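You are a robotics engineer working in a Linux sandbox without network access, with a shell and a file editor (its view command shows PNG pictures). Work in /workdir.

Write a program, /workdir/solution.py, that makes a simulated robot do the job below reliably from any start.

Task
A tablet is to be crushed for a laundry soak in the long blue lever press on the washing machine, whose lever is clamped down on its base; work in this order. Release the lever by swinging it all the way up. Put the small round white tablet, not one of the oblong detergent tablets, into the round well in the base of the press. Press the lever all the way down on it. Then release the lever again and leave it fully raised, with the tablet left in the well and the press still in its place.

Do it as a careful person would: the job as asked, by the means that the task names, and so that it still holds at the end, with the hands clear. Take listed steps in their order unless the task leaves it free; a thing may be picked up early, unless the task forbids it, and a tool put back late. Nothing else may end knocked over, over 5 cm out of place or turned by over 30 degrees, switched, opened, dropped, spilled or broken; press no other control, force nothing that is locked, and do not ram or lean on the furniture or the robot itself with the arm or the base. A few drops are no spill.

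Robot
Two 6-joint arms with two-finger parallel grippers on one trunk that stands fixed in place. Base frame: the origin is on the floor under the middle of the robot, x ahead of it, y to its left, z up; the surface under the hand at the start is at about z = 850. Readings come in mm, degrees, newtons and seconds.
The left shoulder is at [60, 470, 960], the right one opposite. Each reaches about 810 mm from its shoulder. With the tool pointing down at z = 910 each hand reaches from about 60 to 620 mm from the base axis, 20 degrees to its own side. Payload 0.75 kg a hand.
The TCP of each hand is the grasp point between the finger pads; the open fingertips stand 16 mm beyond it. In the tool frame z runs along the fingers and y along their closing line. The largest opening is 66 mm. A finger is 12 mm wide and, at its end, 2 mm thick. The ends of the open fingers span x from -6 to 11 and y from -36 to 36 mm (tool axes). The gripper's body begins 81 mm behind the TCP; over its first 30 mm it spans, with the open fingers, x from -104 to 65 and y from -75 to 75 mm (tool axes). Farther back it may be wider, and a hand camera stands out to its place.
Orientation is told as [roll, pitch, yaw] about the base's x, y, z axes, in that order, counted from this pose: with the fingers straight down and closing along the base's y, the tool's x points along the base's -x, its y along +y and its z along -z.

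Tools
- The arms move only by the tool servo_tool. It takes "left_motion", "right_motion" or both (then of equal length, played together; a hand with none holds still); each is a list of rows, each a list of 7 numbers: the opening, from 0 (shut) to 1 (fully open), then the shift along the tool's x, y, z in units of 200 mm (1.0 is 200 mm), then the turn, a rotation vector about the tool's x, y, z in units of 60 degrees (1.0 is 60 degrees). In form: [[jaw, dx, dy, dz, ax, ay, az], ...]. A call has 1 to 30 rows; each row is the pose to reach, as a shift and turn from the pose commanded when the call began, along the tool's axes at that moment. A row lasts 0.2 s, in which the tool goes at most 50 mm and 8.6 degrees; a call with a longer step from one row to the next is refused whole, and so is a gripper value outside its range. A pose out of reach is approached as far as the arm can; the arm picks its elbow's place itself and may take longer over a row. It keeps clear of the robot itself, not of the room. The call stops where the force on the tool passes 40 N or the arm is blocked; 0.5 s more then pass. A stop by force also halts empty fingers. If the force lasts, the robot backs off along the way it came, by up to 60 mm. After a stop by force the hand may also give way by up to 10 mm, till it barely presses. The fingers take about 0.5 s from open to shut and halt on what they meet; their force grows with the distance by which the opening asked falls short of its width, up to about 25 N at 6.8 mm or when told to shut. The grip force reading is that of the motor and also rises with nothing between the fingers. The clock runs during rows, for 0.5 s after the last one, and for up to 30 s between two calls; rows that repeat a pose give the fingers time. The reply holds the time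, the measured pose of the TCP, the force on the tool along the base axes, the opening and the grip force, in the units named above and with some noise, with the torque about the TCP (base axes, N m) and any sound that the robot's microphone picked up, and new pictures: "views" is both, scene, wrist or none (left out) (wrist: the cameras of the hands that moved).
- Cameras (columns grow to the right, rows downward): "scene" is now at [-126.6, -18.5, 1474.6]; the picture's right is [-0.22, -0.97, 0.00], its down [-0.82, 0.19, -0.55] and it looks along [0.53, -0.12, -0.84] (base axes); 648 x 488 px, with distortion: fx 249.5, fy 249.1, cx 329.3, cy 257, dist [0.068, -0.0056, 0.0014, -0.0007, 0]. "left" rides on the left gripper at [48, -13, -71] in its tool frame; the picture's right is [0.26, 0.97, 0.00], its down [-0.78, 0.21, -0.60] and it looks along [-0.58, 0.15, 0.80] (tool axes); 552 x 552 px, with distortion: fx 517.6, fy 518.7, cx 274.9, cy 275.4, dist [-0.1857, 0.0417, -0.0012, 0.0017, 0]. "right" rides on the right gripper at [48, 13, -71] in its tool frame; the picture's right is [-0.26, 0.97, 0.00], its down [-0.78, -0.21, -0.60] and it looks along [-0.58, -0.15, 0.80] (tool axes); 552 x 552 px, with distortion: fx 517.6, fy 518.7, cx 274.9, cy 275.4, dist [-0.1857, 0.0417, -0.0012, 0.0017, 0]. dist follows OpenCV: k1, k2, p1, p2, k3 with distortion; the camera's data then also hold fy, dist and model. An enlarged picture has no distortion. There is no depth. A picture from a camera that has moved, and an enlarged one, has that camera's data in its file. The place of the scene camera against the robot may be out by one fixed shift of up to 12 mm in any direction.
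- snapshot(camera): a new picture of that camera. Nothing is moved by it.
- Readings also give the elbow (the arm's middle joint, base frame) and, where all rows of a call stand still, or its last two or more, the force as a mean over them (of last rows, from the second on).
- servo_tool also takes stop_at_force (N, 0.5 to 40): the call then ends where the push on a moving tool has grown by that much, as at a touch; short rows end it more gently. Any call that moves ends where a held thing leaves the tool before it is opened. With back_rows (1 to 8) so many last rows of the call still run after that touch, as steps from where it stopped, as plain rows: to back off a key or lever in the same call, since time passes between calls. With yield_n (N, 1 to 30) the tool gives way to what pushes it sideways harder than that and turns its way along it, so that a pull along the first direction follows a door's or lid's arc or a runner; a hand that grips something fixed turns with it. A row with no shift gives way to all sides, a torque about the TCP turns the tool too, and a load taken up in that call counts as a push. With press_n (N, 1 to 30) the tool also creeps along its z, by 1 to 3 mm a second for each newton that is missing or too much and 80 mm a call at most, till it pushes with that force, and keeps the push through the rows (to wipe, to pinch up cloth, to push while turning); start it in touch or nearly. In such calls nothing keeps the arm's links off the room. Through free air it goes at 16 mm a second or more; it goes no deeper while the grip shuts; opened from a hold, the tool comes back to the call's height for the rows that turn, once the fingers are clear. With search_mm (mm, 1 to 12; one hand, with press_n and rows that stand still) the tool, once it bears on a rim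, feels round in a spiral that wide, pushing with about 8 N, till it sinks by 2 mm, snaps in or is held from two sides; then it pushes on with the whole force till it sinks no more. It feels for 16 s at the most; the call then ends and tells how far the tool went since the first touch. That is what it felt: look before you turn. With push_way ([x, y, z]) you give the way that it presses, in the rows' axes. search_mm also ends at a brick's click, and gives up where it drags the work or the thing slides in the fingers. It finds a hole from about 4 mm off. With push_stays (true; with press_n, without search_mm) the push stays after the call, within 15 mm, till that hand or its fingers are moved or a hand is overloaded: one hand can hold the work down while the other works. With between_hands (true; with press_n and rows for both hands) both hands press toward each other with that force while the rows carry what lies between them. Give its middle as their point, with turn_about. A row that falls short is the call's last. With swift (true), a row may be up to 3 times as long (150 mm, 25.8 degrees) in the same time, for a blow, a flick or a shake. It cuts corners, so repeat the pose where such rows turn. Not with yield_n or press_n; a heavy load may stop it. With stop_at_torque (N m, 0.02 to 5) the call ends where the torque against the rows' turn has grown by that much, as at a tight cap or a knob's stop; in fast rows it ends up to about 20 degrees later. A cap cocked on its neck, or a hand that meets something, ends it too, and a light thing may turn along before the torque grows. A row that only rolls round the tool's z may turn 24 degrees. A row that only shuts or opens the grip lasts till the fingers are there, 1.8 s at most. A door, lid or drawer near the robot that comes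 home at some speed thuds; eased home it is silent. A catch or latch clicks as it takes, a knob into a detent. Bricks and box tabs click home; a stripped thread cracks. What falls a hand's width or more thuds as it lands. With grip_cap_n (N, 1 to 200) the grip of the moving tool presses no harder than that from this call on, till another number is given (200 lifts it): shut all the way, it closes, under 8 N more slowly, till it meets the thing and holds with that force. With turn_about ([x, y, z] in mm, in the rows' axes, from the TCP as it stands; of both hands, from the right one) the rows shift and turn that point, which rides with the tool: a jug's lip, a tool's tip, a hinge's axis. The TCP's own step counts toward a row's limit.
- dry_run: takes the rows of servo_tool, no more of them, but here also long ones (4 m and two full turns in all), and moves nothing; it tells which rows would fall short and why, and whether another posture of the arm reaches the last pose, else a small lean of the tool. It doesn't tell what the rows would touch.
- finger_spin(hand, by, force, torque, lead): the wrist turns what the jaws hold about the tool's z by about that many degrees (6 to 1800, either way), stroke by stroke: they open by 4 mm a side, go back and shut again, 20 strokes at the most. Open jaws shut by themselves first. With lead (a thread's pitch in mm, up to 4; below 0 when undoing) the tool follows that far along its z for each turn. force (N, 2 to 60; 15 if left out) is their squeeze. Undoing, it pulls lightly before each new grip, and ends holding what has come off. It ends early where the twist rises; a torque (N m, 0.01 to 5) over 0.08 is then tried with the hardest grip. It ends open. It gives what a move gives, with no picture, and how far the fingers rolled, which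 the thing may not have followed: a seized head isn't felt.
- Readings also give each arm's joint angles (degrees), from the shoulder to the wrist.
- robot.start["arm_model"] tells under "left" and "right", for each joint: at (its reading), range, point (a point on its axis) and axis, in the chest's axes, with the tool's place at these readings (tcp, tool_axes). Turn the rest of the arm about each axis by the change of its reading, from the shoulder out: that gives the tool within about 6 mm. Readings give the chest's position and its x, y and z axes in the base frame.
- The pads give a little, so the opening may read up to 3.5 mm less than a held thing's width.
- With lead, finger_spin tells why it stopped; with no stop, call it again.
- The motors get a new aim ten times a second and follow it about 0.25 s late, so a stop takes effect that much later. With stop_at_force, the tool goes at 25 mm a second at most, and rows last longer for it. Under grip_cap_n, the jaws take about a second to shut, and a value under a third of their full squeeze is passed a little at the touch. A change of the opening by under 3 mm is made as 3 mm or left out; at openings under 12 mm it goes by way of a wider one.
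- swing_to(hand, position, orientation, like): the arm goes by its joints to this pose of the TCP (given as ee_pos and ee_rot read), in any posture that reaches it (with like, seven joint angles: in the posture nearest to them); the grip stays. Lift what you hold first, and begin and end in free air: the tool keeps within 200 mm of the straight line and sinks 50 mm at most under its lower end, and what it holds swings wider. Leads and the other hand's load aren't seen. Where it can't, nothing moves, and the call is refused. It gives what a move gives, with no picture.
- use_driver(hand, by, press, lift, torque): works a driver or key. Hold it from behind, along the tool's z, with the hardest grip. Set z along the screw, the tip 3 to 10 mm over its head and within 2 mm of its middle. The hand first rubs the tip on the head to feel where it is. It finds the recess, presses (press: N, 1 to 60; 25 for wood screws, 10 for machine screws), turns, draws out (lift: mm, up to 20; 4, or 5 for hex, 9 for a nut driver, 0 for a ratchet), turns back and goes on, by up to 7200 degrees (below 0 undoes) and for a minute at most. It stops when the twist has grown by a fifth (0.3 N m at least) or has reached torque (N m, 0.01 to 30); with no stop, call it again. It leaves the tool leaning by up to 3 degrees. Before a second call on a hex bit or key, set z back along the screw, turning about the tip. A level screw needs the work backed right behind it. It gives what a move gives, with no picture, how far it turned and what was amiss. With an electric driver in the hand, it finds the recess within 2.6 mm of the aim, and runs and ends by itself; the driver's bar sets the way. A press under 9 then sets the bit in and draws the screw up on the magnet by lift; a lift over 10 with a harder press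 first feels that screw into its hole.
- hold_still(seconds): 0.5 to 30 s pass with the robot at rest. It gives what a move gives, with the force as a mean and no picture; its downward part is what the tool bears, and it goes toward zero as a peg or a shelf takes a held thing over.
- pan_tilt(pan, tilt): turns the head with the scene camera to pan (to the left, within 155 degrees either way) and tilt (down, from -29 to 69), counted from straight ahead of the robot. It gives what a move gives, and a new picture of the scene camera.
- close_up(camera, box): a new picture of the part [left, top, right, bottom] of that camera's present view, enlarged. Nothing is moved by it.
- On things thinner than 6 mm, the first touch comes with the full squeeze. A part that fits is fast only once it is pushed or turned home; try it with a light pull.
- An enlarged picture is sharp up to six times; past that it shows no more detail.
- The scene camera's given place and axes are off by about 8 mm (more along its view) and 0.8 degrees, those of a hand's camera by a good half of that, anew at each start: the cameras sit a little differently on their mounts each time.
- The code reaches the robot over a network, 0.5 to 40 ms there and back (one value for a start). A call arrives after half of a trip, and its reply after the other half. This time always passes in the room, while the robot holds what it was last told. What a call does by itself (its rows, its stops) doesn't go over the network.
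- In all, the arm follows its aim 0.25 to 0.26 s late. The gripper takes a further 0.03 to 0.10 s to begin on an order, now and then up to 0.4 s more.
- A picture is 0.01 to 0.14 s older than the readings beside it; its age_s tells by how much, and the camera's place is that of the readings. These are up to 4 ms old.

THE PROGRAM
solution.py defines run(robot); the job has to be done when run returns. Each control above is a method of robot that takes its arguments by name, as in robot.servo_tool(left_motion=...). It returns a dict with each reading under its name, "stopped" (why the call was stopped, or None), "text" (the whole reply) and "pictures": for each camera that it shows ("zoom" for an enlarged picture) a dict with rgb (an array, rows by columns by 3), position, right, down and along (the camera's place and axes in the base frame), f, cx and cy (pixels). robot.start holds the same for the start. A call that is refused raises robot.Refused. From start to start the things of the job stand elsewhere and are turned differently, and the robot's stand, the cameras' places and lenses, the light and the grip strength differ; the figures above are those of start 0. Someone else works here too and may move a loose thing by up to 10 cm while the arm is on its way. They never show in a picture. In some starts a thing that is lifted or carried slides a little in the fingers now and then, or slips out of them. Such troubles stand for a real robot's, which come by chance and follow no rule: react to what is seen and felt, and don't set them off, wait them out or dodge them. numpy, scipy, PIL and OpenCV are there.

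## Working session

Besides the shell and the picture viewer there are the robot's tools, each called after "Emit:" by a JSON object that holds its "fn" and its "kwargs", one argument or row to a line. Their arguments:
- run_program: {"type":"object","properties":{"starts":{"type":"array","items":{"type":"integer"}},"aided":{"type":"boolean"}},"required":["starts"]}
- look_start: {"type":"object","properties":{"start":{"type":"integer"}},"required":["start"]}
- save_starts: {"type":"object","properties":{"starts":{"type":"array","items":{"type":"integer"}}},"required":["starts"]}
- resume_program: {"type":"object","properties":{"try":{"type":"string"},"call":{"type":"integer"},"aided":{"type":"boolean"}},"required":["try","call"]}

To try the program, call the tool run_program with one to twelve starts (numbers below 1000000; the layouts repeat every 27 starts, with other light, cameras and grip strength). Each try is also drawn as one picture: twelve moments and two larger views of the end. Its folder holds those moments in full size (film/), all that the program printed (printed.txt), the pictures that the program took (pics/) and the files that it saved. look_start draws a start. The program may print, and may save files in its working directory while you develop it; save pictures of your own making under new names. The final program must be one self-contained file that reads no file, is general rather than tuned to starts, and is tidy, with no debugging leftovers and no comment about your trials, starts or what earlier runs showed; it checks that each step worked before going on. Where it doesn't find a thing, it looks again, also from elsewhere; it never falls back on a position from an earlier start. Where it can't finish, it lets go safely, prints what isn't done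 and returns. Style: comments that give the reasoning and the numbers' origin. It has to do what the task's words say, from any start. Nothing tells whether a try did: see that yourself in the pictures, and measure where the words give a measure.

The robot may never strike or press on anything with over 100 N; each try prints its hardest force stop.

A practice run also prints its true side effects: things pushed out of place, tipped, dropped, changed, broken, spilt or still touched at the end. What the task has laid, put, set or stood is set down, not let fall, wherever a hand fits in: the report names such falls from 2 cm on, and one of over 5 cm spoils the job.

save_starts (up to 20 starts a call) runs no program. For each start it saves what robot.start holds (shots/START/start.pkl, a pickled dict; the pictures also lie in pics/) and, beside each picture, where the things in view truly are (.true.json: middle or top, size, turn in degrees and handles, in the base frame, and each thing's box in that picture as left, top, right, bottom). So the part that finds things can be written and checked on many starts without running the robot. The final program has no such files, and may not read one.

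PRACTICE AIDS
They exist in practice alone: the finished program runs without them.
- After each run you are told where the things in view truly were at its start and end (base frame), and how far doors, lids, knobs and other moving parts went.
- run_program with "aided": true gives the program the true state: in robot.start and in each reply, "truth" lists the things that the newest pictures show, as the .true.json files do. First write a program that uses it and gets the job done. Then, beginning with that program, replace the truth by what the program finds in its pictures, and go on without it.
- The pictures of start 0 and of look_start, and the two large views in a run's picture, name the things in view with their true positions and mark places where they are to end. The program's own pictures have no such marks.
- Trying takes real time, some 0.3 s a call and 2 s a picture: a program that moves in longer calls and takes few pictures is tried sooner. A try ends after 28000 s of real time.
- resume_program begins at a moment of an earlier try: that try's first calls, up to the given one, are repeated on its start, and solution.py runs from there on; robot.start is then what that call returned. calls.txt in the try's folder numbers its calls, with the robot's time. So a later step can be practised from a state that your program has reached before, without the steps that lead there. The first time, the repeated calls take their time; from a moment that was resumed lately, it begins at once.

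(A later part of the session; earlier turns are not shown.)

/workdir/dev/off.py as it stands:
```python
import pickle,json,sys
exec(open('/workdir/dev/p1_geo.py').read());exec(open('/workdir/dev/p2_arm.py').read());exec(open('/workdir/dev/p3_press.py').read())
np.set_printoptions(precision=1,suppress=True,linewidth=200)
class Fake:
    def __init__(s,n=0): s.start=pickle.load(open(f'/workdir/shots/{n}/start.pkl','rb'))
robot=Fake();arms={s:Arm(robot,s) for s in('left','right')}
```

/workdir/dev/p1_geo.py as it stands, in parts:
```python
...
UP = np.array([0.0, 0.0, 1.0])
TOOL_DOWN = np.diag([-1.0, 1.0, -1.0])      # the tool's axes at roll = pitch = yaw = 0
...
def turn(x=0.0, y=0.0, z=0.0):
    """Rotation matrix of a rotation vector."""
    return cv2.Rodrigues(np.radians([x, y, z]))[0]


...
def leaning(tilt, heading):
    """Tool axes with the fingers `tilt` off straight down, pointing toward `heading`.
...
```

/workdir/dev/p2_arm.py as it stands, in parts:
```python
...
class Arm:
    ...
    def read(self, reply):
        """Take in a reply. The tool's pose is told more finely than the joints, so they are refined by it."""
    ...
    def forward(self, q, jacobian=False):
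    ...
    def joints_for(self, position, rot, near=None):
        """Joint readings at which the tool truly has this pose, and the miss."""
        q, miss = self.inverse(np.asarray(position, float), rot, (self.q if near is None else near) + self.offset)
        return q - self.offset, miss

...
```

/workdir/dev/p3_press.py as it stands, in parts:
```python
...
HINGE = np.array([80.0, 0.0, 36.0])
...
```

```bash
cd /workdir/dev; cat > an9.py <<'E'
exec(open('/workdir/dev/off.py').read())
a=arms['right']
K=np.array([2.5,3.4,4.7,.9,2.0,2.0])
TF=np.array([.5,3.4,2.1,.2,.5,.2])
def JT(q):
    J=a.forward(q,True)[2].copy();J[:3]=np.degrees(J[:3])/1000
    return J.T
def under(t,h): return turn(z=h)@turn(y=-t)@TOOL_DOWN
def pose(c,th,t,r=178): return np.array([c[0],c[1],850])+HINGE+turn(y=th)@[-r,0,1],under(t,0)
import sys
D=float(sys.argv[1]);L=30
for c in[(383,0),(400,-50),(440,-5),(490,-3),(475,-50)]:
    print('centre',c)
    for th0 in np.arange(0,99,D):
        res=[]
        for t0 in range(30,100,5):
            for k in(1,1.5,2,2.5,3):
                if t0+k*D>115:continue
                q=np.array([60,40,60,-50,70,90.]);qs=[];bad=False
                for u in np.linspace(0,1,5):
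                    q,m=a.joints_for(*pose(c,th0+u*D,t0+u*k*D),q);qs.append(q);bad|=m>1 or q[2]<12
                if bad:continue
                R=[]
                for u,q0,q1 in zip(np.linspace(.125,.875,4),qs,qs[1:]):
                    w=np.linalg.solve(JT((q0+q1)/2),TF*np.tanh((q1-q0)/.15))
                    R.append(np.linalg.norm(w[:3]+L*turn(y=th0+u*D)@UP))
                res.append((max(R),t0,k,qs[-1]-qs[0],qs[0][2]))
        s=f' th{th0:5.1f}'
        for k in(1,1.5,2,2.5,3):
            r=[x for x in res if x[2]==k]
            if r:
                b=min(r,key=lambda x:x[0]);good=[x[1] for x in r if x[0]<b[0]+3]
                s+=f' |k{k} {b[0]:.0f} t{b[1]}({good[0]}-{good[-1]}) {b[3][1:3]}'
        print(s)
E
python3 an9.py 12.5
```

```text
centre (383, 0)
 th  0.0 |k1 26 t80(70-95) [ 0.7 -0.2] |k1.5 23 t60(50-65) [2.4 0.7] |k2 23 t55(45-60) [4.3 1.4] |k2.5 23 t50(40-50) [6.  2.3] |k3 23 t45(40-45) [7.5 3.4]
 th 12.5 |k1 27 t70(65-95) [0.7 0. ] |k1.5 23 t55(50-65) [1.8 1.6] |k2 22 t55(45-65) [4.  2.4] |k2.5 22 t50(40-60) [5.4 3.7] |k3 23 t45(40-55) [6.5 5.3]
 th 25.0 |k1 27 t60(55-70) [0.6 0.3] |k1.5 24 t55(50-70) [1.9 2.1] |k2 23 t50(45-65) [2.9 4.1] |k2.5 23 t45(45-60) [3.6 6.3] |k3 23 t45(40-60) [5.6 7.5]
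 th 37.5 |k1 27 t50(45-60) [0.6 0.7] |k1.5 25 t50(50-70) [1.4 3.3] |k2 25 t50(45-70) [2.6 5.5] |k2.5 25 t45(45-65) [2.9 8.3] |k3 25 t45(45-60) [4.5 9.9]
 th 50.0 |k1 27 t40(30-60) [0.3 1.4] |k1.5 27 t60(45-70) [2.9 3.1] |k2 27 t50(50-70) [2.3 7. ] |k2.5 27 t50(50-65) [3.5 9.2] |k3 27 t50(50-60) [ 5.1 10.9]
 th 62.5 |k1 29 t40(35-60) [0.5 2.5] |k1.5 29 t65(45-70) [3.9 3. ] |k2 28 t65(50-70) [5.5 4.7] |k2.5 28 t55(50-65) [4.5 9.7] |k3 28 t55(55-60) [ 6.1 11.2]
 th 75.0 |k1 31 t45(40-60) [1.  3.7] |k1.5 31 t65(50-70) [4.4 3.6] |k2 31 t65(55-65) [5.7 5.6] |k2.5 30 t65(55-65) [7.5 6.8] |k3 30 t60(55-60) [ 7.6 10.4]
 th 87.5 |k1 32 t50(50-65) [1.5 4.8] |k1.5 32 t65(55-70) [4.7 4.3] |k2 32 t65(60-65) [6.  6.4] |k2.5 32 t60(60-65) [ 5.6 10.8] |k3 32 t60(60-60) [ 7.4 11.9]
centre (400, -50)
 th  0.0 |k1 24 t80(75-95) [ 0.7 -0.2] |k1.5 22 t60(55-90) [2.6 0.9] |k2 22 t55(45-90) [4.7 1.7] |k2.5 22 t50(40-55) [6.6 2.7] |k3 22 t45(40-45) [8.2 3.9]
 th 12.5 |k1 26 t70(65-95) [0.7 0. ] |k1.5 22 t55(50-65) [2.  1.7] |k2 21 t55(45-60) [4.4 2.5] |k2.5 22 t50(40-55) [6. 4.] |k3 22 t45(40-50) [7.3 5.6]
 th 25.0 |k1 27 t60(55-65) [0.7 0.3] |k1.5 23 t50(50-65) [1.5 2.5] |k2 22 t50(45-65) [3.3 4.2] |k2.5 22 t45(45-60) [4.1 6.4] |k3 22 t45(40-55) [6.3 7.5]
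 th 37.5 |k1 27 t50(30-60) [0.7 0.6] |k1.5 25 t50(45-70) [1.7 3.1] |k2 24 t45(45-65) [2.1 6. ] |k2.5 24 t45(45-65) [3.5 8. ] |k3 25 t45(45-60) [5.4 9.7]
 th 50.0 |k1 26 t30(30-50) [-0.2  1.1] |k1.5 27 t60(30-70) [3.4 2.8] |k2 26 t45(30-65) [1.8 7.4] |k2.5 27 t45(30-65) [2.9 9.9] |k3 27 t45(30-60) [ 4.5 11.9]
 th 62.5 |k1 27 t30(30-45) [0.1 2.2] |k1.5 28 t35(30-65) [-0.6  7. ] |k2 28 t35(30-65) [-1.1 11.4] |k2.5 28 t35(30-65) [-1.1 15.1] |k3 28 t30(30-60) [-2.7 20.3]
 th 75.0 |k1 29 t30(30-55) [-0.1  4.1] |k1.5 30 t35(30-65) [-1.2  9.6] |k2 30 t35(30-65) [-2.1 14.6] |k2.5 30 t35(30-65) [-2.5 18.9] |k3 29 t40(30-60) [ 0.3 19.7]
 th 87.5 |k1 32 t40(40-60) [0.8 5.2] |k1.5 33 t65(40-65) [5.6 3.5] |k2 32 t65(40-65) [7.1 5.3] |k2.5 32 t55(40-60) [ 5.2 11.8] |k3 32 t45(40-60) [ 1.6 20.2]
centre (440, -5)
 th  0.0 |k1 27 t80(75-95) [ 0.7 -0.2] |k1.5 23 t60(55-65) [2.  1.4] |k2 23 t55(50-60) [3.7 2.5] |k2.5 23 t50(45-55) [5.2 3.8] |k3 23 t45(45-45) [6.4 5.4]
 th 12.5 |k1 30 t65(65-95) [0.4 0.2] |k1.5 23 t60(55-65) [2.1 1.6] |k2 22 t55(50-60) [3.5 3.1] |k2.5 22 t50(45-55) [4.6 5. ] |k3 23 t50(45-50) [7.  5.4]
 th 25.0 |k1 30 t55(55-60) [0.3 0.4] |k1.5 24 t55(55-65) [1.6 2.4] |k2 24 t50(50-60) [2.3 4.9] |k2.5 23 t50(50-60) [4.1 6.4] |k3 24 t50(45-55) [6.2 7.3]
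 th 37.5 |k1 28 t50(40-55) [0.6 0.6] |k1.5 25 t55(50-65) [1.9 3. ] |k2 25 t50(50-65) [2.1 6.1] |k2.5 25 t50(50-60) [3.5 8.1] |k3 25 t50(50-55) [5.3 9.5]
 th 50.0 |k1 27 t40(40-50) [0.3 1.4] |k1.5 27 t60(50-65) [2.9 2.8] |k2 27 t60(50-65) [4.2 4.9] |k2.5 27 t55(55-60) [4.4 8.2] |k3 27 t55(55-60) [6.2 9.5]
 th 62.5 |k1 28 t40(40-50) [0.4 2.6] |k1.5 29 t65(50-65) [4.1 2.3] |k2 28 t60(55-65) [4.2 6.1] |k2.5 28 t55(55-60) [ 3.9 10.3] |k3 29 t60(55-60) [7.5 8.9]
 th 75.0 |k1 30 t50(45-55) [1.7 2.9] |k1.5 31 t55(55-65) [2.  6.6] |k2 30 t65(60-65) [5.7 5.2] |k2.5 30 t60(60-60) [5.3 9.7] |k3 31 t60(55-60) [ 7.  10.8]
 th 87.5 |k1 31 t55(55-60) [2.2 3.7] |k1.5 32 t60(60-65) [3.  6.7] |k2 32 t65(65-65) [5.6 6.5] |k2.5 38 t60(60-60) [ 4.5 12.4] |k3 43 t55(55-60) [ 2.4 19.9]
centre (490, -3)
 th  0.0 |k1 29 t90(75-95) [ 1.  -1.1] |k1.5 24 t65(60-65) [2.2 1.2] |k2 23 t55(55-60) [3.  3.5] |k2.5 23 t50(50-55) [4.2 5.2] |k3 25 t50(50-50) [6.8 5.2]
 th 12.5 |k1 32 t95(65-95) [ 1.7 -2.3] |k1.5 23 t60(60-60) [1.8 1.9] |k2 23 t55(55-60) [2.9 3.9] |k2.5 23 t55(50-55) [5.1 4.5] |k3 23 t50(50-50) [6.  6.7]
 th 25.0 |k1 31 t55(50-55) [0.3 0.5] |k1.5 24 t60(55-60) [2.1 2. ] |k2 24 t55(55-60) [2.8 4.6] |k2.5 24 t55(55-55) [4.7 5.7] |k3 24 t50(50-55) [5.2 8.5]
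 th 37.5 |k1 30 t45(40-50) [0.2 0.9] |k1.5 25 t55(55-60) [1.6 3.2] |k2 25 t55(55-60) [2.7 5.5] |k2.5 25 t55(55-60) [4.3 7.2] |k3 25 t55(55-55) [6.2 8.2]
 th 50.0 |k1 27 t45(45-45) [0.7 1.1] |k1.5 27 t60(55-60) [2.8 2.7] |k2 26 t60(55-60) [3.9 5.1] |k2.5 26 t60(55-60) [5.5 6.6] |k3 31 t55(50-55) [ 5.3 10.6]
 th 62.5 |k1 29 t50(45-50) [1.6 1.3] |k1.5 29 t55(55-60) [1.7 5.5] |k2 29 t60(60-60) [3.7 6.6] |k2.5 28 t60(60-60) [4.9 8.6] |k3 34 t55(50-55) [ 4.  13.9]
 th 75.0 |k1 34 t55(55-55) [2.5 1.6] |k1.5 30 t60(60-60) [2.7 5.5] |k2 41 t60(60-60) [2.8 9.4] |k2.5 40 t60(60-60) [ 3.7 11.9] |k3 48 t55(55-55) [ 1.1 20.6]
 th 87.5 |k1 66 t90(80-95) [ 10.3 -11.1] |k1.5 65 t85(75-90) [11.5 -9.1] |k2 65 t80(70-85) [12.2 -6.3] |k2.5 65 t75(65-80) [12.3 -2.5] |k3 65 t70(65-75) [11.6  2.7]
centre (475, -50)
 th  0.0 |k1 26 t90(75-95) [ 1.  -0.9] |k1.5 22 t60(60-65) [2.  1.8] |k2 22 t55(50-60) [3.8 3. ] |k2.5 22 t50(45-55) [5.3 4.6] |k3 22 t45(45-50) [6.5 6.4]
 th 12.5 |k1 29 t95(65-95) [ 1.6 -2. ] |k1.5 22 t60(55-60) [2.2 1.7] |k2 22 t55(50-60) [3.6 3.5] |k2.5 22 t50(50-55) [4.8 5.5] |k3 22 t50(45-50) [7.4 6. ]
 th 25.0 |k1 30 t55(30-60) [0.4 0.4] |k1.5 23 t55(55-60) [1.8 2.5] |k2 23 t55(50-60) [3.6 4.1] |k2.5 23 t50(50-60) [4.4 6.6] |k3 23 t50(50-55) [6.6 7.6]
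 th 37.5 |k1 27 t45(30-50) [0.3 0.7] |k1.5 25 t50(50-60) [1.3 3.6] |k2 25 t50(50-60) [2.4 6.1] |k2.5 25 t50(50-60) [3.9 8. ] |k3 25 t50(50-55) [5.8 9.4]
 th 50.0 |k1 26 t35(30-45) [0.  1.4] |k1.5 27 t60(30-60) [3.4 2.4] |k2 27 t50(30-60) [2.2 7.3] |k2.5 27 t50(30-60) [3.4 9.7] |k3 27 t55(30-55) [7. 9.]
 th 62.5 |k1 27 t35(35-45) [0.2 2.5] |k1.5 28 t40(35-60) [-0.7  8. ] |k2 28 t40(35-60) [-1.4 12.9] |k2.5 28 t50(35-60) [ 2.7 11.8] |k3 28 t40(35-55) [-1.  20.3]
 th 75.0 |k1 29 t40(40-50) [0.5 4.1] |k1.5 30 t50(45-60) [1.4 7.3] |k2 31 t60(45-60) [4.9 6.5] |k2.5 30 t50(45-60) [ 1.7 14.8] |k3 29 t55(45-55) [ 5.6 13.2]
 th 87.5 |k1 31 t50(50-55) [1.9 3.9] |k1.5 32 t55(55-60) [2.3 7.7] |k2 32 t60(55-60) [4.6 8.2] |k2.5 31 t60(55-60) [ 5.8 10.2] |k3 31 t55(55-55) [ 4.4 16.4]
```

```bash
cd /workdir/dev; cat > an10.py <<'E'
exec(open('/workdir/dev/off.py').read())
a=arms['right']
TF=np.array([.5,3.4,2.1,.2,.5,.2])
def JT(q):
    J=a.forward(q,True)[2].copy();J[:3]=np.degrees(J[:3])/1000
    return J.T
def under(t,h): return turn(z=h)@turn(y=-t)@TOOL_DOWN
def pose(c,th,t,psi,r=178): return np.array([c[0],c[1],850])+HINGE+turn(y=th)@[-r,0,1],turn(*(turn(y=th)@[psi*-a.sign,0,0]*(1)))@under(t,0)
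L=30
print(pose((400,0),0,57,10)[1][:,2],pose((400,0),90,57,10)[1][:,2])
for psi in(0,-10,-15,10):
  for (t0,t1,D) in((57,80,12.5),(55,85,16.7),(55,88,20)):
    print('psi',psi,t0,t1,D)
    for c in[(383,0),(400,-50),(440,-5),(490,-3),(475,-50)]:
        s=f'  {c}'
        for th0 in np.arange(0,99,D):
            q=np.array([60,40,60,-50,70,90.]);qs=[];bad=False
            for u in np.linspace(0,1,5):
                q,m=a.joints_for(*pose(c,th0+u*D,t0+u*(t1-t0),psi),q);qs.append(q);bad|=m>1
            R=[]
            for u,q0,q1 in zip(np.linspace(.125,.875,4),qs,qs[1:]):
                w=np.linalg.solve(JT((q0+q1)/2),TF*np.tanh((q1-q0)/.15))
                R.append(np.linalg.norm(w[:3]+L*turn(y=th0+u*D)@UP))
            s+=f' {min(max(R),99):3.0f}{"!" if bad else " "}({min(x[2] for x in qs):2.0f})'
        print(s)
E
python3 an10.py
```

```text
[ 0.8  0.1 -0.5] [ 0.8 -0.1 -0.5]
psi 0 57 80 12.5
  (383, 0)  23 (88)  23 (86)  24 (84)  25 (80)  27 (75)  29 (69)  31 (62)  33 (54)
  (400, -50)  22 (101)  22 (100)  24 (97)  25 (93)  27 (88)  29 (82)  31 (76)  33 (69)
  (440, -5)  23 (86)  22 (85)  24 (81)  25 (77)  27 (70)  29 (63)  31 (53)  43 (41)
  (490, -3)  23 (81)  23 (79)  24 (75)  25 (70)  27 (62)  29 (51)  47 (37)  99!( 6)
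  (475, -50)  22 (96)  22 (94)  23 (91)  25 (86)  27 (79)  29 (72)  31 (62)  32 (51)
psi 0 55 85 16.7
  (383, 0)  23 (88)  24 (85)  25 (80)  27 (74)  31 (65)  32 (55)
  (400, -50)  22 (101)  23 (98)  25 (94)  28 (87)  30 (79)  33 (70)
  (440, -5)  23 (86)  24 (83)  25 (77)  27 (69)  30 (58)  40 (42)
  (490, -3)  23 (81)  24 (77)  25 (71)  27 (60)  37 (45)  99!( 6)
  (475, -50)  22 (96)  23 (93)  25 (87)  27 (78)  30 (67)  31 (53)
psi 0 55 88 20
  (383, 0)  25 (88)  24 (84)  27 (78)  29 (69)  32 (57)
  (400, -50)  25 (101)  24 (98)  27 (91)  29 (82)  32 (72)
  (440, -5)  28 (86)  26 (82)  27 (74)  29 (63)  35 (46)
  (490, -3)  30 (81)  35 (76)  41 (67)  51 (52)  93 (20)
  (475, -50)  28 (96)  31 (92)  34 (84)  39 (72)  48 (56)
psi -10 57 80 12.5
  (383, 0)  40 (82)  39 (83)  37 (82)  35 (81)  33 (78)  33 (74)  32 (70)  33 (64)
  (400, -50)  33 (96)  37 (97)  35 (96)  33 (94)  31 (91)  30 (87)  32 (82)  33 (76)
  (440, -5)  42 (81)  39 (81)  37 (80)  34 (77)  32 (74)  31 (68)  31 (62)  33 (54)
  (490, -3)  42 (75)  39 (75)  36 (74)  34 (71)  32 (65)  32 (58)  34 (48)  48 (34)
  (475, -50)  41 (91)  38 (91)  35 (90)  32 (87)  30 (82)  29 (76)  31 (69)  32 (61)
psi -10 55 85 16.7
  (383, 0)  41 (82)  38 (82)  36 (80)  33 (76)  32 (71)  33 (64)
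  (400, -50)  39 (96)  37 (96)  34 (93)  31 (89)  30 (84)  32 (77)
  (440, -5)  41 (80)  38 (80)  35 (77)  32 (72)  31 (64)  33 (54)
  (490, -3)  42 (74)  38 (74)  35 (70)  32 (63)  32 (53)  45 (36)
  (475, -50)  41 (90)  37 (90)  33 (86)  30 (81)  30 (72)  32 (61)
psi -10 55 88 20
  (383, 0)  41 (82)  38 (82)  35 (79)  33 (73)  33 (66)
  (400, -50)  40 (96)  37 (95)  33 (92)  31 (86)  32 (78)
  (440, -5)  41 (80)  37 (79)  33 (75)  32 (68)  33 (56)
  (490, -3)  42 (74)  37 (73)  33 (68)  32 (58)  56 (40)
  (475, -50)  41 (90)  36 (89)  32 (84)  30 (76)  47 (64)
psi -15 57 80 12.5
  (383, 0)  42 (79)  40 (81)  38 (82)  36 (81)  34 (79)  33 (77)  32 (73)  33 (68)
  (400, -50)  41 (94)  39 (95)  36 (95)  35 (94)  32 (92)  30 (89)  32 (84)  33 (80)
  (440, -5)  42 (78)  39 (79)  37 (79)  35 (78)  33 (75)  31 (71)  31 (65)  32 (58)
  (490, -3)  43 (72)  40 (74)  37 (73)  34 (71)  32 (67)  31 (61)  31 (53)  39 (41)
  (475, -50)  41 (88)  38 (90)  35 (89)  33 (87)  30 (83)  30 (78)  31 (72)  32 (64)
psi -15 55 85 16.7
  (383, 0)  42 (78)  39 (80)  36 (80)  34 (78)  32 (74)  33 (68)
  (400, -50)  41 (93)  37 (94)  35 (93)  32 (90)  31 (86)  33 (79)
  (440, -5)  42 (77)  38 (78)  35 (77)  32 (73)  30 (67)  32 (58)
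  (490, -3)  43 (71)  38 (72)  35 (70)  32 (65)  31 (56)  37 (42)
  (475, -50)  41 (87)  37 (88)  34 (86)  30 (82)  30 (74)  32 (64)
psi -15 55 88 20
  (383, 0)  42 (78)  38 (80)  36 (79)  33 (76)  32 (69)
  (400, -50)  41 (93)  37 (94)  34 (92)  31 (88)  32 (81)
  (440, -5)  42 (77)  37 (78)  34 (76)  31 (70)  33 (60)
  (490, -3)  42 (71)  37 (72)  34 (68)  31 (60)  53 (45)
  (475, -50)  41 (87)  37 (88)  32 (85)  30 (77)  46 (67)
psi 10 57 80 12.5
  (383, 0)  30 (89)  33 (86)  36 (81)  40 (76)  43 (70)  29 (62)  31 (52)  32 (38)
  (400, -50)  28 (102)  31 (99)  34 (95)  38 (90)  40 (85)  29 (77)  30 (68)  33 (59)
  (440, -5)  30 (88)  34 (84)  37 (79)  42 (73)  46 (65)  40 (55)  30 (41)  99!( 6)
  (490, -3)  31 (84)  35 (80)  40 (74)  45 (66)  52 (56)  64 (42)  99!( 6)  94!( 6)
  (475, -50)  29 (98)  32 (95)  36 (90)  40 (83)  44 (76)  41 (66)  30 (53)  31 (36)
psi 10 55 85 16.7
  (383, 0)  31 (87)  35 (83)  39 (77)  44 (69)  29 (58)  32 (41)
  (400, -50)  29 (101)  33 (97)  37 (91)  41 (84)  30 (73)  32 (60)
  (440, -5)  31 (86)  36 (81)  41 (74)  47 (64)  42 (49)  99 (15)
  (490, -3)  32 (82)  38 (76)  44 (67)  53 (54)  79 (32)  94!( 6)
  (475, -50)  29 (97)  35 (91)  40 (84)  45 (74)  49 (60)  31 (39)
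psi 10 55 88 20
  (383, 0)  31 (86)  36 (80)  41 (73)  46 (63)  32 (45)
  (400, -50)  29 (100)  34 (95)  39 (87)  43 (78)  32 (63)
  (440, -5)  31 (85)  37 (78)  44 (68)  53 (55)  31 (29)
  (490, -3)  33 (80)  40 (72)  48 (60)  66 (41)  93!( 6)
  (475, -50)  30 (95)  36 (89)  42 (79)  49 (66)  51 (45)
```

```bash
cd /workdir/dev; cat > an10.py <<'E'
exec(open('/workdir/dev/off.py').read())
a=arms['right']
TF=np.array([.5,3.4,2.1,.2,.5,.2])
def JT(q):
    J=a.forward(q,True)[2].copy();J[:3]=np.degrees(J[:3])/1000
    return J.T
def under(t,h): return turn(z=h)@turn(y=-t)@TOOL_DOWN
def pose(c,th,t,psi,r=178): return np.array([c[0],c[1],850])+HINGE+turn(y=th)@[-r,0,1],turn(*(turn(y=th)@[-psi,0,0]))@under(t,0)
L=30
for (p0,p1) in((50,15),(50,20),(50,25),(60,20),(60,25),(40,25)):
  for (t0,t1,D) in((60,80,12.5),):
    print('psi from',p0,'to',p1,t0,t1,D)
    for c in[(383,0),(400,-50),(440,-5),(490,3),(462,50),(440,56),(401,50),(490,56)]:
        s=f'  {str(c):10s}'
        for th0 in np.arange(0,99,D):
            q=np.array([60,40,60,-50,70,90.]);qs=[];bad=False
            for u in np.linspace(0,1,5):
                th=th0+u*D
                q,m=a.joints_for(*pose(c,th,t0+u*(t1-t0),np.interp(th,[p0,100],[0,p1])),q);qs.append(q);bad|=m>1
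            R=[]
            for u,q0,q1 in zip(np.linspace(.125,.875,4),qs,qs[1:]):
                w=np.linalg.solve(JT((q0+q1)/2),TF*np.tanh((q1-q0)/.15))
                R.append(np.linalg.norm(w[:3]+L*turn(y=th0+u*D)@UP))
            s+=f' {min(max(R),99):3.0f}{"!" if bad else " "}({min(x[2] for x in qs):2.0f})'
        print(s)
E
python3 an10.py
```

```text
psi from 50 to 15 60 80 12.5
  (383, 0)    23 (88)  23 (87)  24 (85)  25 (81)  29 (76)  33 (73)  33 (70)  33 (68)
  (400, -50)  22 (102)  22 (100)  24 (98)  25 (94)  27 (90)  31 (86)  32 (83)  33 (80)
  (440, -5)   23 (87)  23 (85)  24 (82)  25 (78)  28 (72)  32 (67)  31 (63)  33 (58)
  (490, 3)    24 (80)  23 (78)  24 (75)  25 (69)  28 (62)  34 (55)  36 (47)  43 (39)
  (462, 50)   25 (66)  24 (65)  24 (61)  25 (55)  43 (46)  50 (37)  72 (26)  99!( 6)
  (440, 56)   24 (66)  23 (64)  24 (61)  25 (55)  43 (47)  48 (39)  59 (31)  95 (20)
  (401, 50)   23 (71)  23 (69)  24 (66)  26 (62)  36 (55)  40 (51)  41 (47)  42 (44)
  (490, 56)   30 (61)  27 (59)  26 (54)  29 (46)  58 (34)  99!( 6)  99!( 6)  99!( 6)
psi from 50 to 20 60 80 12.5
  (383, 0)    23 (88)  23 (87)  24 (85)  25 (81)  29 (76)  34 (74)  32 (72)  34 (71)
  (400, -50)  22 (102)  22 (100)  24 (98)  25 (94)  28 (90)  31 (86)  33 (84)  34 (82)
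  (440, -5)   23 (87)  23 (85)  24 (82)  25 (78)  28 (72)  32 (68)  31 (65)  33 (61)
  (490, 3)    24 (80)  23 (78)  24 (75)  25 (69)  31 (62)  33 (56)  34 (50)  37 (43)
  (462, 50)   25 (66)  24 (65)  24 (61)  25 (55)  43 (46)  48 (38)  56 (32)  79 (23)
  (440, 56)   24 (66)  23 (64)  24 (61)  25 (55)  43 (47)  46 (41)  50 (36)  56 (31)
  (401, 50)   23 (71)  23 (69)  24 (66)  26 (62)  39 (55)  39 (52)  39 (50)  38 (49)
  (490, 56)   30 (61)  27 (59)  26 (54)  29 (46)  57 (34)  99 (16)  99!( 6)  99!( 6)
psi from 50 to 25 60 80 12.5
  (383, 0)    23 (88)  23 (87)  24 (85)  25 (81)  30 (76)  34 (74)  32 (74)  33 (74)
  (400, -50)  22 (102)  22 (100)  24 (98)  25 (94)  29 (90)  31 (87)  33 (85)  34 (84)
  (440, -5)   23 (87)  23 (85)  24 (82)  25 (78)  29 (72)  32 (69)  32 (66)  33 (64)
  (490, 3)    24 (80)  23 (78)  24 (75)  25 (69)  33 (62)  33 (57)  32 (52)  34 (47)
  (462, 50)   25 (66)  24 (65)  24 (61)  25 (55)  43 (46)  45 (40)  48 (36)  54 (32)
  (440, 56)   24 (66)  23 (64)  24 (61)  25 (55)  43 (47)  44 (42)  45 (40)  45 (38)
  (401, 50)   23 (71)  23 (69)  24 (66)  26 (62)  39 (55)  39 (53)  37 (52)  36 (53)
  (490, 56)   30 (61)  27 (59)  26 (54)  29 (46)  57 (34)  88 (21)  99!( 6)  99!( 6)
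psi from 60 to 20 60 80 12.5
  (383, 0)    23 (88)  23 (87)  24 (85)  25 (81)  29 (76)  34 (71)  33 (70)  34 (70)
  (400, -50)  22 (102)  22 (100)  24 (98)  25 (94)  27 (90)  31 (85)  33 (83)  34 (81)
  (440, -5)   23 (87)  23 (85)  24 (82)  25 (78)  28 (72)  33 (66)  31 (63)  33 (60)
  (490, 3)    24 (80)  23 (78)  24 (75)  25 (69)  28 (62)  35 (53)  35 (47)  38 (42)
  (462, 50)   25 (66)  24 (65)  24 (61)  25 (55)  29 (46)  56 (33)  70 (26)  99 (17)
  (440, 56)   24 (66)  23 (64)  24 (61)  25 (55)  31 (47)  53 (36)  57 (31)  62 (28)
  (401, 50)   23 (71)  23 (69)  24 (66)  26 (62)  28 (55)  41 (48)  41 (47)  39 (47)
  (490, 56)   30 (61)  27 (59)  26 (54)  29 (46)  58 (34)  99!( 6)  99!( 6)  99!( 6)
psi from 60 to 25 60 80 12.5
  (383, 0)    23 (88)  23 (87)  24 (85)  25 (81)  29 (76)  34 (72)  32 (72)  34 (73)
  (400, -50)  22 (102)  22 (100)  24 (98)  25 (94)  28 (90)  31 (85)  33 (84)  34 (83)
  (440, -5)   23 (87)  23 (85)  24 (82)  25 (78)  28 (72)  33 (66)  31 (64)  33 (63)
  (490, 3)    24 (80)  23 (78)  24 (75)  25 (69)  28 (62)  34 (53)  34 (49)  35 (46)
  (462, 50)   25 (66)  24 (65)  24 (61)  25 (55)  39 (46)  54 (34)  57 (30)  59 (29)
  (440, 56)   24 (66)  23 (64)  24 (61)  25 (55)  40 (47)  51 (36)  51 (35)  48 (35)
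  (401, 50)   23 (71)  23 (69)  24 (66)  26 (62)  35 (55)  41 (49)  39 (49)  36 (51)
  (490, 56)   30 (61)  27 (59)  26 (54)  29 (46)  58 (34)  99!( 6)  99!( 6)  99!( 6)
psi from 40 to 25 60 80 12.5
  (383, 0)    23 (88)  23 (87)  24 (85)  26 (81)  34 (78)  33 (76)  32 (75)  33 (74)
  (400, -50)  22 (102)  22 (100)  24 (98)  25 (94)  30 (91)  31 (88)  33 (87)  34 (85)
  (440, -5)   23 (87)  23 (85)  24 (82)  26 (78)  33 (74)  32 (71)  32 (68)  33 (65)
  (490, 3)    24 (80)  23 (78)  24 (75)  26 (69)  34 (64)  32 (59)  31 (54)  33 (48)
  (462, 50)   25 (66)  24 (65)  24 (61)  33 (55)  41 (48)  42 (43)  44 (39)  51 (33)
  (440, 56)   24 (66)  23 (64)  24 (61)  35 (55)  41 (49)  41 (45)  42 (42)  44 (39)
  (401, 50)   23 (71)  23 (69)  24 (66)  31 (62)  39 (58)  38 (56)  36 (54)  35 (54)
  (490, 56)   30 (61)  27 (59)  26 (54)  42 (46)  50 (38)  63 (28)  99!( 6)  99!( 6)
```

```bash
cd /workdir; ls runs/018_start1 runs/018_start1/film runs/018_start1/pics runs/017_start0/film | head -80
```

```text
runs/017_start0/film:
00_0s.png
01_8s.png
02_25s.png
03_42s.png
04_55s.png
05_66s.png
06_78s.png
07_89s.png
08_101s.png
09_119s.png
10_134s.png
11_142s.png

runs/018_start1:
calls.txt
film
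film.png
fit_01_scene.png
fit_02_viewR.png
fit_03_viewL.png
fit_04_preL.png
fit_05_pre.png
pics
printed.txt
solution.py

runs/018_start1/film:
00_0s.png
01_9s.png
02_15s.png
03_30s.png
04_41s.png
05_47s.png
06_60s.png
07_66s.png
08_77s.png
09_89s.png
10_96s.png
11_106s.png

runs/018_start1/pics:
000_left.json
000_left.png
000_right.json
000_right.png
000_scene.json
000_scene.png
001_scene.json
001_scene.png
003_left.json
003_left.png
006_right.json
006_right.png
007_zoom.json
007_zoom.png
011_right.json
011_right.png
017_left.json
017_left.png
023_left.json
023_left.png
035_right.json
035_right.png
074_zoom.json
074_zoom.png
```

View /workdir/runs/017_start0/film.png

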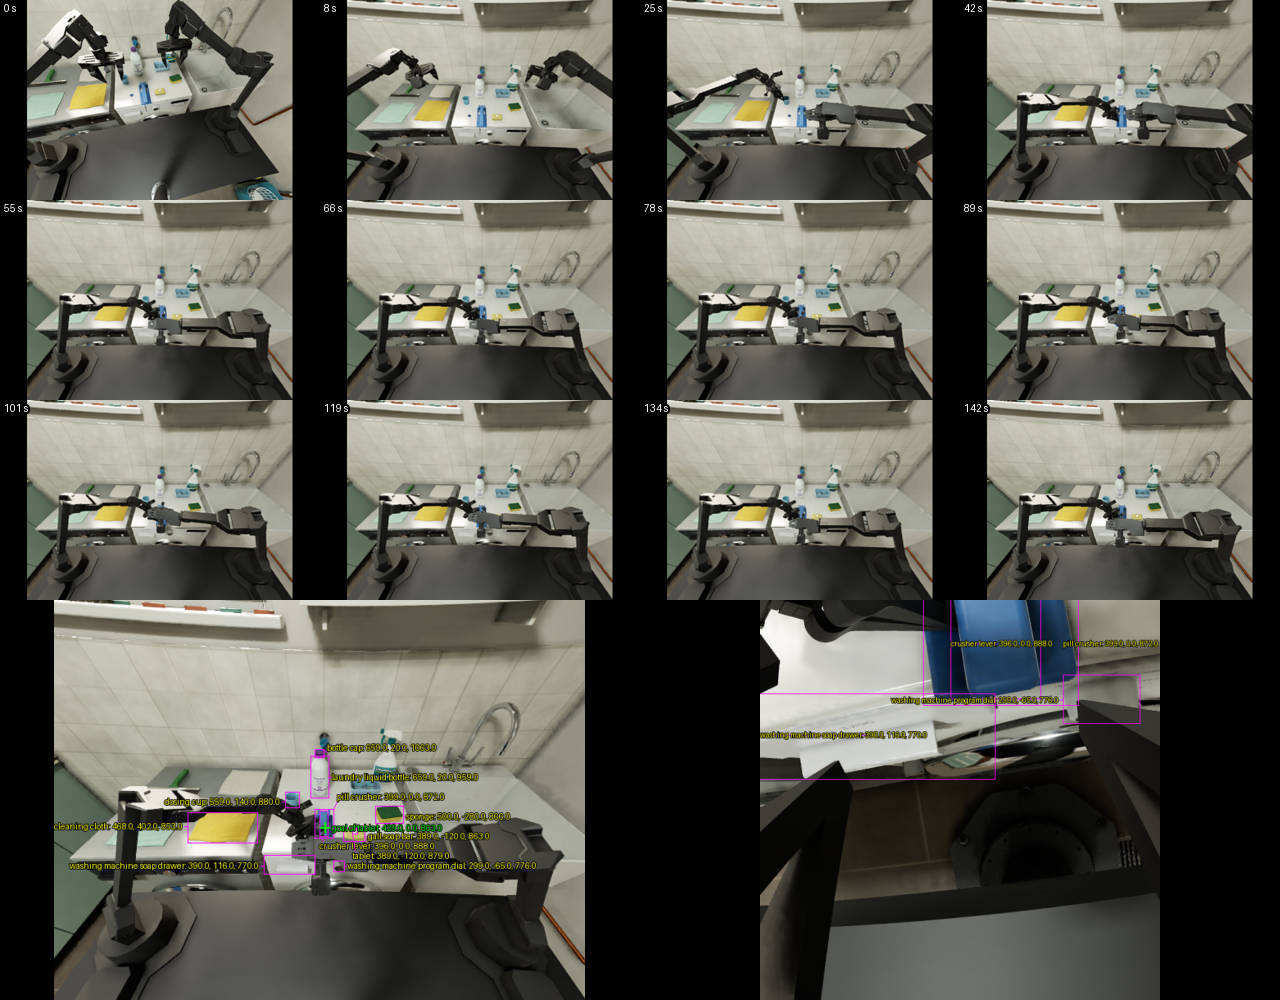

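```bash
cd /workdir/dev; cat > coll.py <<'E'
exec(open('/workdir/dev/off.py').read())
from scipy.spatial import cKDTree, ConvexHull
import itertools
def surf(V,step=3.):
    V=np.array(V,float);h=ConvexHull(V);out=[]
    for s in h.simplices:
        a,b,c=V[s];n=int(max(np.linalg.norm(b-a),np.linalg.norm(c-a),np.linalg.norm(c-b))/step)+1
        for i in range(n+1):
            for j in range(n+1-i):out.append(a+(b-a)*i/n+(c-a)*j/n)
    out=np.array(out);_,k=np.unique(np.round(out/step*1.3),axis=0,return_index=True)
    return out[k]
def box(x,y,z):return list(itertools.product(x,y,z))
def hand(sign,w,step=3.):
    P={}
    for s in(1,-1):
        f1=box((-2.5,8),(0,2),(16,))+box((-6,12),(0,6.7),(-2,))
        f2=box((-6,12),(0,6.7),(-2,))+box((-30,30),(0,28),(-55,-81))
        P[f'tip{s}']=(surf(f1,step/2)+[0,w/2,0])*[1,s,1];P[f'fing{s}']=(surf(f2,step)+[0,w/2,0])*[1,s,1]
    P['rail']=surf(box((-40,33),(-75,75),(-110,-81)),step)
    P['cam']=surf(box((33,65),(-13*sign-13,-13*sign+13),(-100,-66)),step)
    P['brk']=surf(box((-117,-40),(-22,22),(-140,-93)),step)
    P['wrist']=surf(box((-30,30),(-30,30),(-230,-110)),step*1.5)
    return P
def under(t,h): return turn(z=h)@turn(y=-t)@TOOL_DOWN
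def lever_pose(th,t,sign,r=178,psi1=25):
    psi=np.interp(th,[50,100],[0,psi1])
    return HINGE+turn(y=th)@[-r,0,1],turn(*(turn(y=th)@[sign*psi,0,0]))@under(t,0)
def dedupe(P,s=3):
    _,k=np.unique(np.round(P/s),axis=0,return_index=True);return P[k]
def obstacles(hs):
    O={}
    L=surf(box((-190,10),(-15,15),(-4,6)))
    O['lever']=dedupe(np.vstack([HINGE+L@turn(y=th).T for th in np.arange(0,101,2)]))
    H=np.vstack(list(hand(-hs,30,4).values()));H2=np.vstack(list(hand(-hs,44,4).values()))
    S=[]
    for th in np.arange(0,101,4):
        for t in(58,70,82):
            p,R=lever_pose(th,t,-hs);S.append(p+H@R.T)
    for th in(0,100):
        p,R=lever_pose(th,58 if th==0 else 80,-hs);S.append(p+H2@R.T)
    S=np.vstack(S);O['lhand']=dedupe(S[S[:,1]*hs>0])
    O['soap']=np.vstack([surf(box((-37,17),(-161,-79),(0,26))),surf(box((-19,-1),(-129,-111),(26,32)))])
    a=np.radians(np.arange(0,360,15))
    O['cup']=surf([(160+30*np.cos(x),140+30*np.sin(x),z) for x in a for z in(0,60)])
    O['button']=surf(box((-3,23),(87,113),(0,4)))
    O['cheek']=np.vstack([surf(box((60,95),(19*s,26*s),(11,45)),2) for s in(1,-1)]+[surf([(30+27.3*np.cos(x),27.3*np.sin(x),z) for x in a for z in(11,19)],2)])
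    return {k:cKDTree(v) for k,v in O.items()}
TIP=np.array([2.7,0,17])
def hold_pose(hs,X,y,t,hd,roll):
    R=leaning(t,-hs*hd)@turn(z=hs*roll)
    return np.array([X,hs*y,11])-R@TIP,R
def clear(hs,O,P,*a):
    p,R=hold_pose(hs,*a);out={}
    pts=np.vstack(list(P.values()));W=p+pts@R.T;names=np.concatenate([[k]*len(v) for k,v in P.items()])
    for k,T in O.items():
        d=T.query(W,distance_upper_bound=30)[0];i=d.argmin();out[k]=(round(min(d[i],30),1),str(names[i]))
    m=~np.char.startswith(names,'tip')&~np.char.startswith(names,'fing');i=W[m,2].argmin();out['top']=(round(W[m,2][i],1),str(names[m][i]))
    return out
E
cat > an11.py <<'E'
exec(open('/workdir/dev/coll.py').read())
for hs in(-1,1):
    O=obstacles(hs);P=hand(hs,0,6)
    print('old',hs,hold_pose(hs,-60,13,44,108,90)[1][:,0],clear(hs,O,P,-60,13,44,108,90),clear(hs,O,P,-60,13,44,108,-90))
    res=[]
    for t in(40,45,50,55,60):
      for hd in(60,75,90,105,120,135):
        for roll in(-150,-135,-120,-105,-90,-75,-60,-45,45,60,75,90,105,120,135,150):
            p,R=hold_pose(hs,-62,12,t,hd,roll);W=p+np.vstack([P['rail'],P['cam'],P['brk']])@R.T
            if W[:,2].min()<12 or (W[:,1]*hs).min()<22:continue
            c=clear(hs,O,P,-62,12,t,hd,roll)
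            sc=min(v[0]+(8 if v[1].startswith(('tip','fing')) else 0) for v in c.values())
            res.append((sc,t,hd,roll,c))
    res.sort(key=lambda r:-r[0])
    for r in res[:10]:print(r[:4],{k:v for k,v in r[4].items() if v[0]<25})
E
time python3 an11.py 2>&1 | sed 's/np.float64//g'
```

```text
old -1 [-1.  -0.3 -0. ] {'lever': ((1.1), 'rail'), 'lhand': ((4.3), 'rail'), 'soap': ((0.8), 'rail'), 'cup': (30, 'tip1'), 'button': (30, 'tip1'), 'cheek': (30, 'tip1'), 'top': ((29.4), 'rail')} {'lever': ((2.2), 'rail'), 'lhand': ((4.2), 'rail'), 'soap': ((1.2), 'rail'), 'cup': (30, 'tip1'), 'button': (30, 'tip1'), 'cheek': (30, 'tip1'), 'top': ((29.4), 'rail')}
((3.9), 45, 90, 60) {'lever': ((4.1), 'tip1'), 'lhand': ((3.9), 'cam'), 'soap': ((11.7), 'brk'), 'top': ((22.0), 'rail')}
((1.7), 45, 90, 75) {'lever': ((5.5), 'tip1'), 'lhand': ((1.7), 'rail'), 'soap': ((3.0), 'rail'), 'top': ((22.7), 'rail')}
((1.0), 45, 90, 45) {'lever': ((3.3), 'tip1'), 'lhand': ((2.7), 'cam'), 'soap': ((1.0), 'brk'), 'top': ((17.9), 'brk')}
((0.9), 50, 75, 120) {'lever': ((5.8), 'tip1'), 'lhand': ((0.9), 'rail'), 'soap': ((7.9), 'rail'), 'top': ((12.6), 'rail')}
((0.8), 45, 90, -90) {'lever': ((6.6), 'fing-1'), 'lhand': ((0.8), 'rail'), 'soap': ((1.5), 'rail')}
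((0.8), 45, 90, -75) {'lever': ((5.5), 'tip-1'), 'lhand': ((0.8), 'rail'), 'soap': ((2.1), 'rail'), 'top': ((21.3), 'rail')}
((0.8), 45, 90, -60) {'lever': ((3.7), 'tip-1'), 'lhand': ((0.8), 'rail'), 'soap': ((3.7), 'rail'), 'top': ((19.3), 'rail')}
((0.8), 45, 90, 90) {'lever': ((6.6), 'tip1'), 'lhand': ((0.8), 'rail'), 'soap': ((2.1), 'rail')}
((0.8), 45, 105, -45) {'lever': ((1.8), 'tip-1'), 'lhand': ((3.4), 'rail'), 'soap': ((0.8), 'rail'), 'top': ((17.9), 'brk')}
((0.8), 50, 105, 90) {'lever': ((6.5), 'fing1'), 'lhand': ((13.7), 'rail'), 'soap': ((0.8), 'rail'), 'top': ((16.5), 'rail')}
old 1 [-1.   0.3  0. ] {'lever': ((2.1), 'rail'), 'lhand': ((4.3), 'rail'), 'soap': (30, 'tip1'), 'cup': (30, 'tip1'), 'button': ((25.6), 'rail'), 'cheek': (30, 'tip1'), 'top': ((29.4), 'rail')} {'lever': ((2.2), 'rail'), 'lhand': ((3.9), 'rail'), 'soap': (30, 'tip1'), 'cup': (30, 'tip1'), 'button': ((26.3), 'rail'), 'cheek': (30, 'tip1'), 'top': ((29.4), 'rail')}
((13.7), 50, 105, 90) {'lever': ((6.5), 'fing-1'), 'lhand': ((13.7), 'rail'), 'button': ((14.4), 'rail'), 'top': ((16.5), 'rail')}
((12.5), 50, 105, 105) {'lever': ((5.6), 'fing-1'), 'lhand': ((13.4), 'rail'), 'button': ((18.1), 'rail'), 'top': ((12.5), 'rail')}
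((12.5), 55, 90, 150) {'lever': ((7.1), 'tip-1'), 'lhand': ((12.5), 'rail'), 'button': ((20.9), 'rail'), 'top': ((14.4), 'cam')}
((12.2), 50, 105, -90) {'lever': ((6.4), 'fing1'), 'lhand': ((12.2), 'rail'), 'button': ((16.3), 'rail'), 'top': ((16.5), 'rail')}
((8.2), 50, 90, 120) {'lever': ((5.4), 'tip-1'), 'lhand': ((8.2), 'rail'), 'top': ((12.6), 'rail')}
((7.9), 50, 105, -105) {'lever': ((7.8), 'fing1'), 'lhand': ((7.9), 'rail'), 'top': ((12.5), 'rail')}
((6.8), 55, 105, 150) {'lever': ((6.3), 'tip-1'), 'lhand': ((6.8), 'brk'), 'button': ((11.1), 'rail'), 'top': ((14.4), 'cam')}
((6.4), 50, 90, 105) {'lever': ((7.2), 'tip-1'), 'lhand': ((6.4), 'rail'), 'top': ((12.5), 'rail')}
((4.9), 50, 90, 90) {'lever': ((8.4), 'tip-1'), 'lhand': ((4.9), 'rail'), 'top': ((16.5), 'rail')}
((3.9), 45, 90, 60) {'lever': ((4.5), 'tip-1'), 'lhand': ((3.9), 'cam'), 'top': ((19.3), 'rail')}
real	0m4.287s
user	0m4.128s
sys	0m0.192s
```

```bash
cd /workdir/dev; sed -i 's/def obstacles(hs):/def obstacles(hs,th0=0):/; s/np.arange(0,101,2)/np.arange(th0,101,2)/; s/for th in np.arange(0,101,4)/for th in np.arange(th0,101,4)/; s/for th in(0,100):/for th in(th0,100):/; s/58 if th==0 else 80/58 if th==th0 else 80/' coll.py; cat > an11.py <<'E'
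exec(open('/workdir/dev/coll.py').read())
def search(name,hs,th0,Xs,ys,ts,hds,rolls):
    O=obstacles(hs,th0);P=hand(hs,0,6);res=[]
    for X,y,t,hd,roll in itertools.product(Xs,ys,ts,hds,rolls):
        p,R=hold_pose(hs,X,y,t,hd,roll);W=p+np.vstack([P['rail'],P['cam'],P['brk']])@R.T
        if W[:,2].min()<12:continue
        c=clear(hs,O,P,X,y,t,hd,roll)
        sc=min(v[0]+(12 if v[1].startswith(('tip','fing')) else 0) for v in c.values())
        res.append((sc,X,y,t,hd,roll,c))
    res.sort(key=lambda r:-r[0]);print(name)
    for r in res[:8]:print(r[:6],{k:v for k,v in r[6].items() if v[0]<25})
search('L near',1,0,(-60,-66),(10,13),(47,50),(105,112,120),(90,))
search('R near upper',-1,56,(-85,-70),(0,10),(30,35,40,45),(60,75,90,105),(60,75,90,105,-90,0))
search('R near upper',-1,68,(-85,-70),(0,10),(30,35,40,45),(60,75,90,105),(60,75,90,105,-90,0))
search('L far',1,0,(52,),(27,),(35,40,45,50),(60,75,90,105),(90,-90))
search('R far',-1,0,(52,),(27,),(35,40,45,50),(60,75,90,105,120),(90,-90))
E
time python3 an11.py 2>&1 | sed 's/np.float64//g'
```

```text
L near
((14.9), -60, 13, 50, 105, 90) {'lever': ((7.2), 'tip-1'), 'lhand': ((15.4), 'rail'), 'button': ((14.9), 'rail'), 'top': ((16.5), 'rail')}
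((14.9), -66, 13, 50, 105, 90) {'lever': ((7.7), 'tip-1'), 'lhand': ((10.8), 'fing-1'), 'button': ((14.9), 'rail'), 'top': ((16.5), 'rail')}
((13.5), -66, 10, 50, 105, 90) {'lever': ((5.0), 'fing-1'), 'lhand': ((10.1), 'fing-1'), 'button': ((13.5), 'rail'), 'top': ((16.5), 'rail')}
((12.6), -60, 10, 50, 105, 90) {'lever': ((4.6), 'fing-1'), 'lhand': ((12.6), 'rail'), 'button': ((13.6), 'rail'), 'top': ((16.5), 'rail')}
((12.6), -60, 10, 50, 112, 90) {'lever': ((3.4), 'fing-1'), 'lhand': ((16.7), 'rail'), 'button': ((12.6), 'rail'), 'top': ((16.5), 'rail')}
((12.6), -60, 13, 50, 112, 90) {'lever': ((6.0), 'tip-1'), 'lhand': ((18.5), 'fing-1'), 'button': ((12.6), 'rail'), 'top': ((16.5), 'rail')}
((12.6), -66, 10, 50, 112, 90) {'lever': ((3.4), 'fing-1'), 'lhand': ((12.0), 'fing-1'), 'button': ((12.6), 'rail'), 'top': ((16.5), 'rail')}
((12.6), -66, 13, 50, 112, 90) {'lever': ((6.1), 'fing-1'), 'lhand': ((12.7), 'tip-1'), 'button': ((12.6), 'rail'), 'top': ((16.5), 'rail')}
R near upper
((14.5), -70, 10, 40, 75, 0) {'lhand': ((14.5), 'cam'), 'top': ((18.3), 'brk')}
((11.4), -70, 10, 40, 90, 0) {'lhand': ((17.6), 'cam'), 'soap': ((11.4), 'brk'), 'top': ((18.3), 'brk')}
((10.3), -85, 10, 40, 90, 0) {'lhand': ((10.3), 'cam'), 'top': ((18.3), 'brk')}
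((10.2), -70, 0, 40, 90, 0) {'lhand': ((10.2), 'cam'), 'soap': ((11.0), 'brk'), 'top': ((18.3), 'brk')}
((9.1), -70, 0, 40, 75, 0) {'lhand': ((9.1), 'wrist'), 'top': ((18.3), 'brk')}
((8.9), -70, 10, 40, 60, 0) {'lhand': ((8.9), 'wrist'), 'top': ((18.3), 'brk')}
((8.8), -70, 10, 35, 90, 0) {'lhand': ((8.8), 'cam'), 'soap': ((16.4), 'brk')}
((8.8), -70, 10, 45, 90, 60) {'lhand': ((12.1), 'rail'), 'soap': ((8.8), 'brk'), 'top': ((22.0), 'rail')}
R near upper
((22.9), -85, 10, 45, 75, 90) {'lhand': ((22.9), 'rail')}
((22.9), -85, 10, 45, 75, -90) {'lhand': ((22.9), 'rail')}
((22.4), -85, 10, 45, 60, -90) {'lhand': ((22.4), 'rail')}
((22.1), -85, 10, 45, 60, 90) {'lhand': ((22.1), 'rail')}
((20.3), -85, 10, 45, 60, 60) {'lhand': ((20.3), 'rail'), 'top': ((22.0), 'rail')}
((20.2), -70, 10, 45, 75, 90) {'lhand': ((20.2), 'rail'), 'soap': ((24.5), 'rail')}
((20.2), -70, 10, 45, 75, -90) {'lhand': ((20.2), 'rail'), 'soap': ((24.4), 'cam')}
((19.5), -85, 10, 45, 90, 75) {'lhand': ((19.5), 'rail'), 'soap': ((23.6), 'rail'), 'top': ((22.7), 'rail')}
L far
((15.4), 52, 27, 50, 75, -90) {'lever': ((19.5), 'tip1'), 'cheek': ((3.4), 'tip1'), 'top': ((16.5), 'rail')}
((15.2), 52, 27, 45, 75, -90) {'lever': ((16.7), 'rail'), 'cheek': ((3.2), 'tip1')}
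((14.8), 52, 27, 40, 90, 90) {'lever': ((17.6), 'rail'), 'cup': ((21.1), 'brk'), 'cheek': ((2.8), 'tip-1')}
((14.8), 52, 27, 40, 90, -90) {'lever': ((17.5), 'rail'), 'cheek': ((2.8), 'tip1')}
((14.8), 52, 27, 45, 90, -90) {'lever': ((19.5), 'tip1'), 'cup': ((21.5), 'cam'), 'cheek': ((2.8), 'tip1')}
((14.8), 52, 27, 50, 90, -90) {'lever': ((20.5), 'tip1'), 'cup': ((17.2), 'cam'), 'cheek': ((2.8), 'tip1'), 'top': ((16.5), 'rail')}
((14.7), 52, 27, 50, 60, 90) {'lever': ((16.4), 'tip-1'), 'button': ((24.4), 'rail'), 'cheek': ((2.7), 'tip-1'), 'top': ((16.5), 'rail')}
((14.3), 52, 27, 45, 105, -90) {'lever': ((17.6), 'tip1'), 'cup': ((14.9), 'rail'), 'cheek': ((2.3), 'tip1')}
R far
((14.5), 52, 27, 45, 105, 90) {'lever': ((16.8), 'rail'), 'cheek': ((2.5), 'tip1')}
((14.5), 52, 27, 50, 105, 90) {'lever': ((18.9), 'tip1'), 'cheek': ((2.5), 'tip1'), 'top': ((16.5), 'rail')}
((14.4), 52, 27, 50, 105, -90) {'lever': ((18.7), 'tip-1'), 'soap': ((23.2), 'rail'), 'cheek': ((2.4), 'tip-1'), 'top': ((16.5), 'rail')}
((14.3), 52, 27, 45, 105, -90) {'lever': ((17.6), 'tip-1'), 'cheek': ((2.3), 'tip-1')}
((13.8), 52, 27, 50, 120, 90) {'lever': ((13.9), 'rail'), 'cheek': ((1.8), 'tip1'), 'top': ((16.5), 'rail')}
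((13.6), 52, 27, 50, 120, -90) {'lever': ((16.3), 'tip-1'), 'cheek': ((1.6), 'tip-1'), 'top': ((16.5), 'rail')}
((12.8), 52, 27, 40, 90, 90) {'lever': ((17.6), 'rail'), 'soap': ((12.8), 'rail'), 'cheek': ((2.8), 'tip1')}
((11.9), 52, 27, 40, 90, -90) {'lever': ((17.6), 'rail'), 'soap': ((11.9), 'rail'), 'cheek': ((2.8), 'tip-1')}
real	0m11.129s
user	0m10.934s
sys	0m0.154s
```

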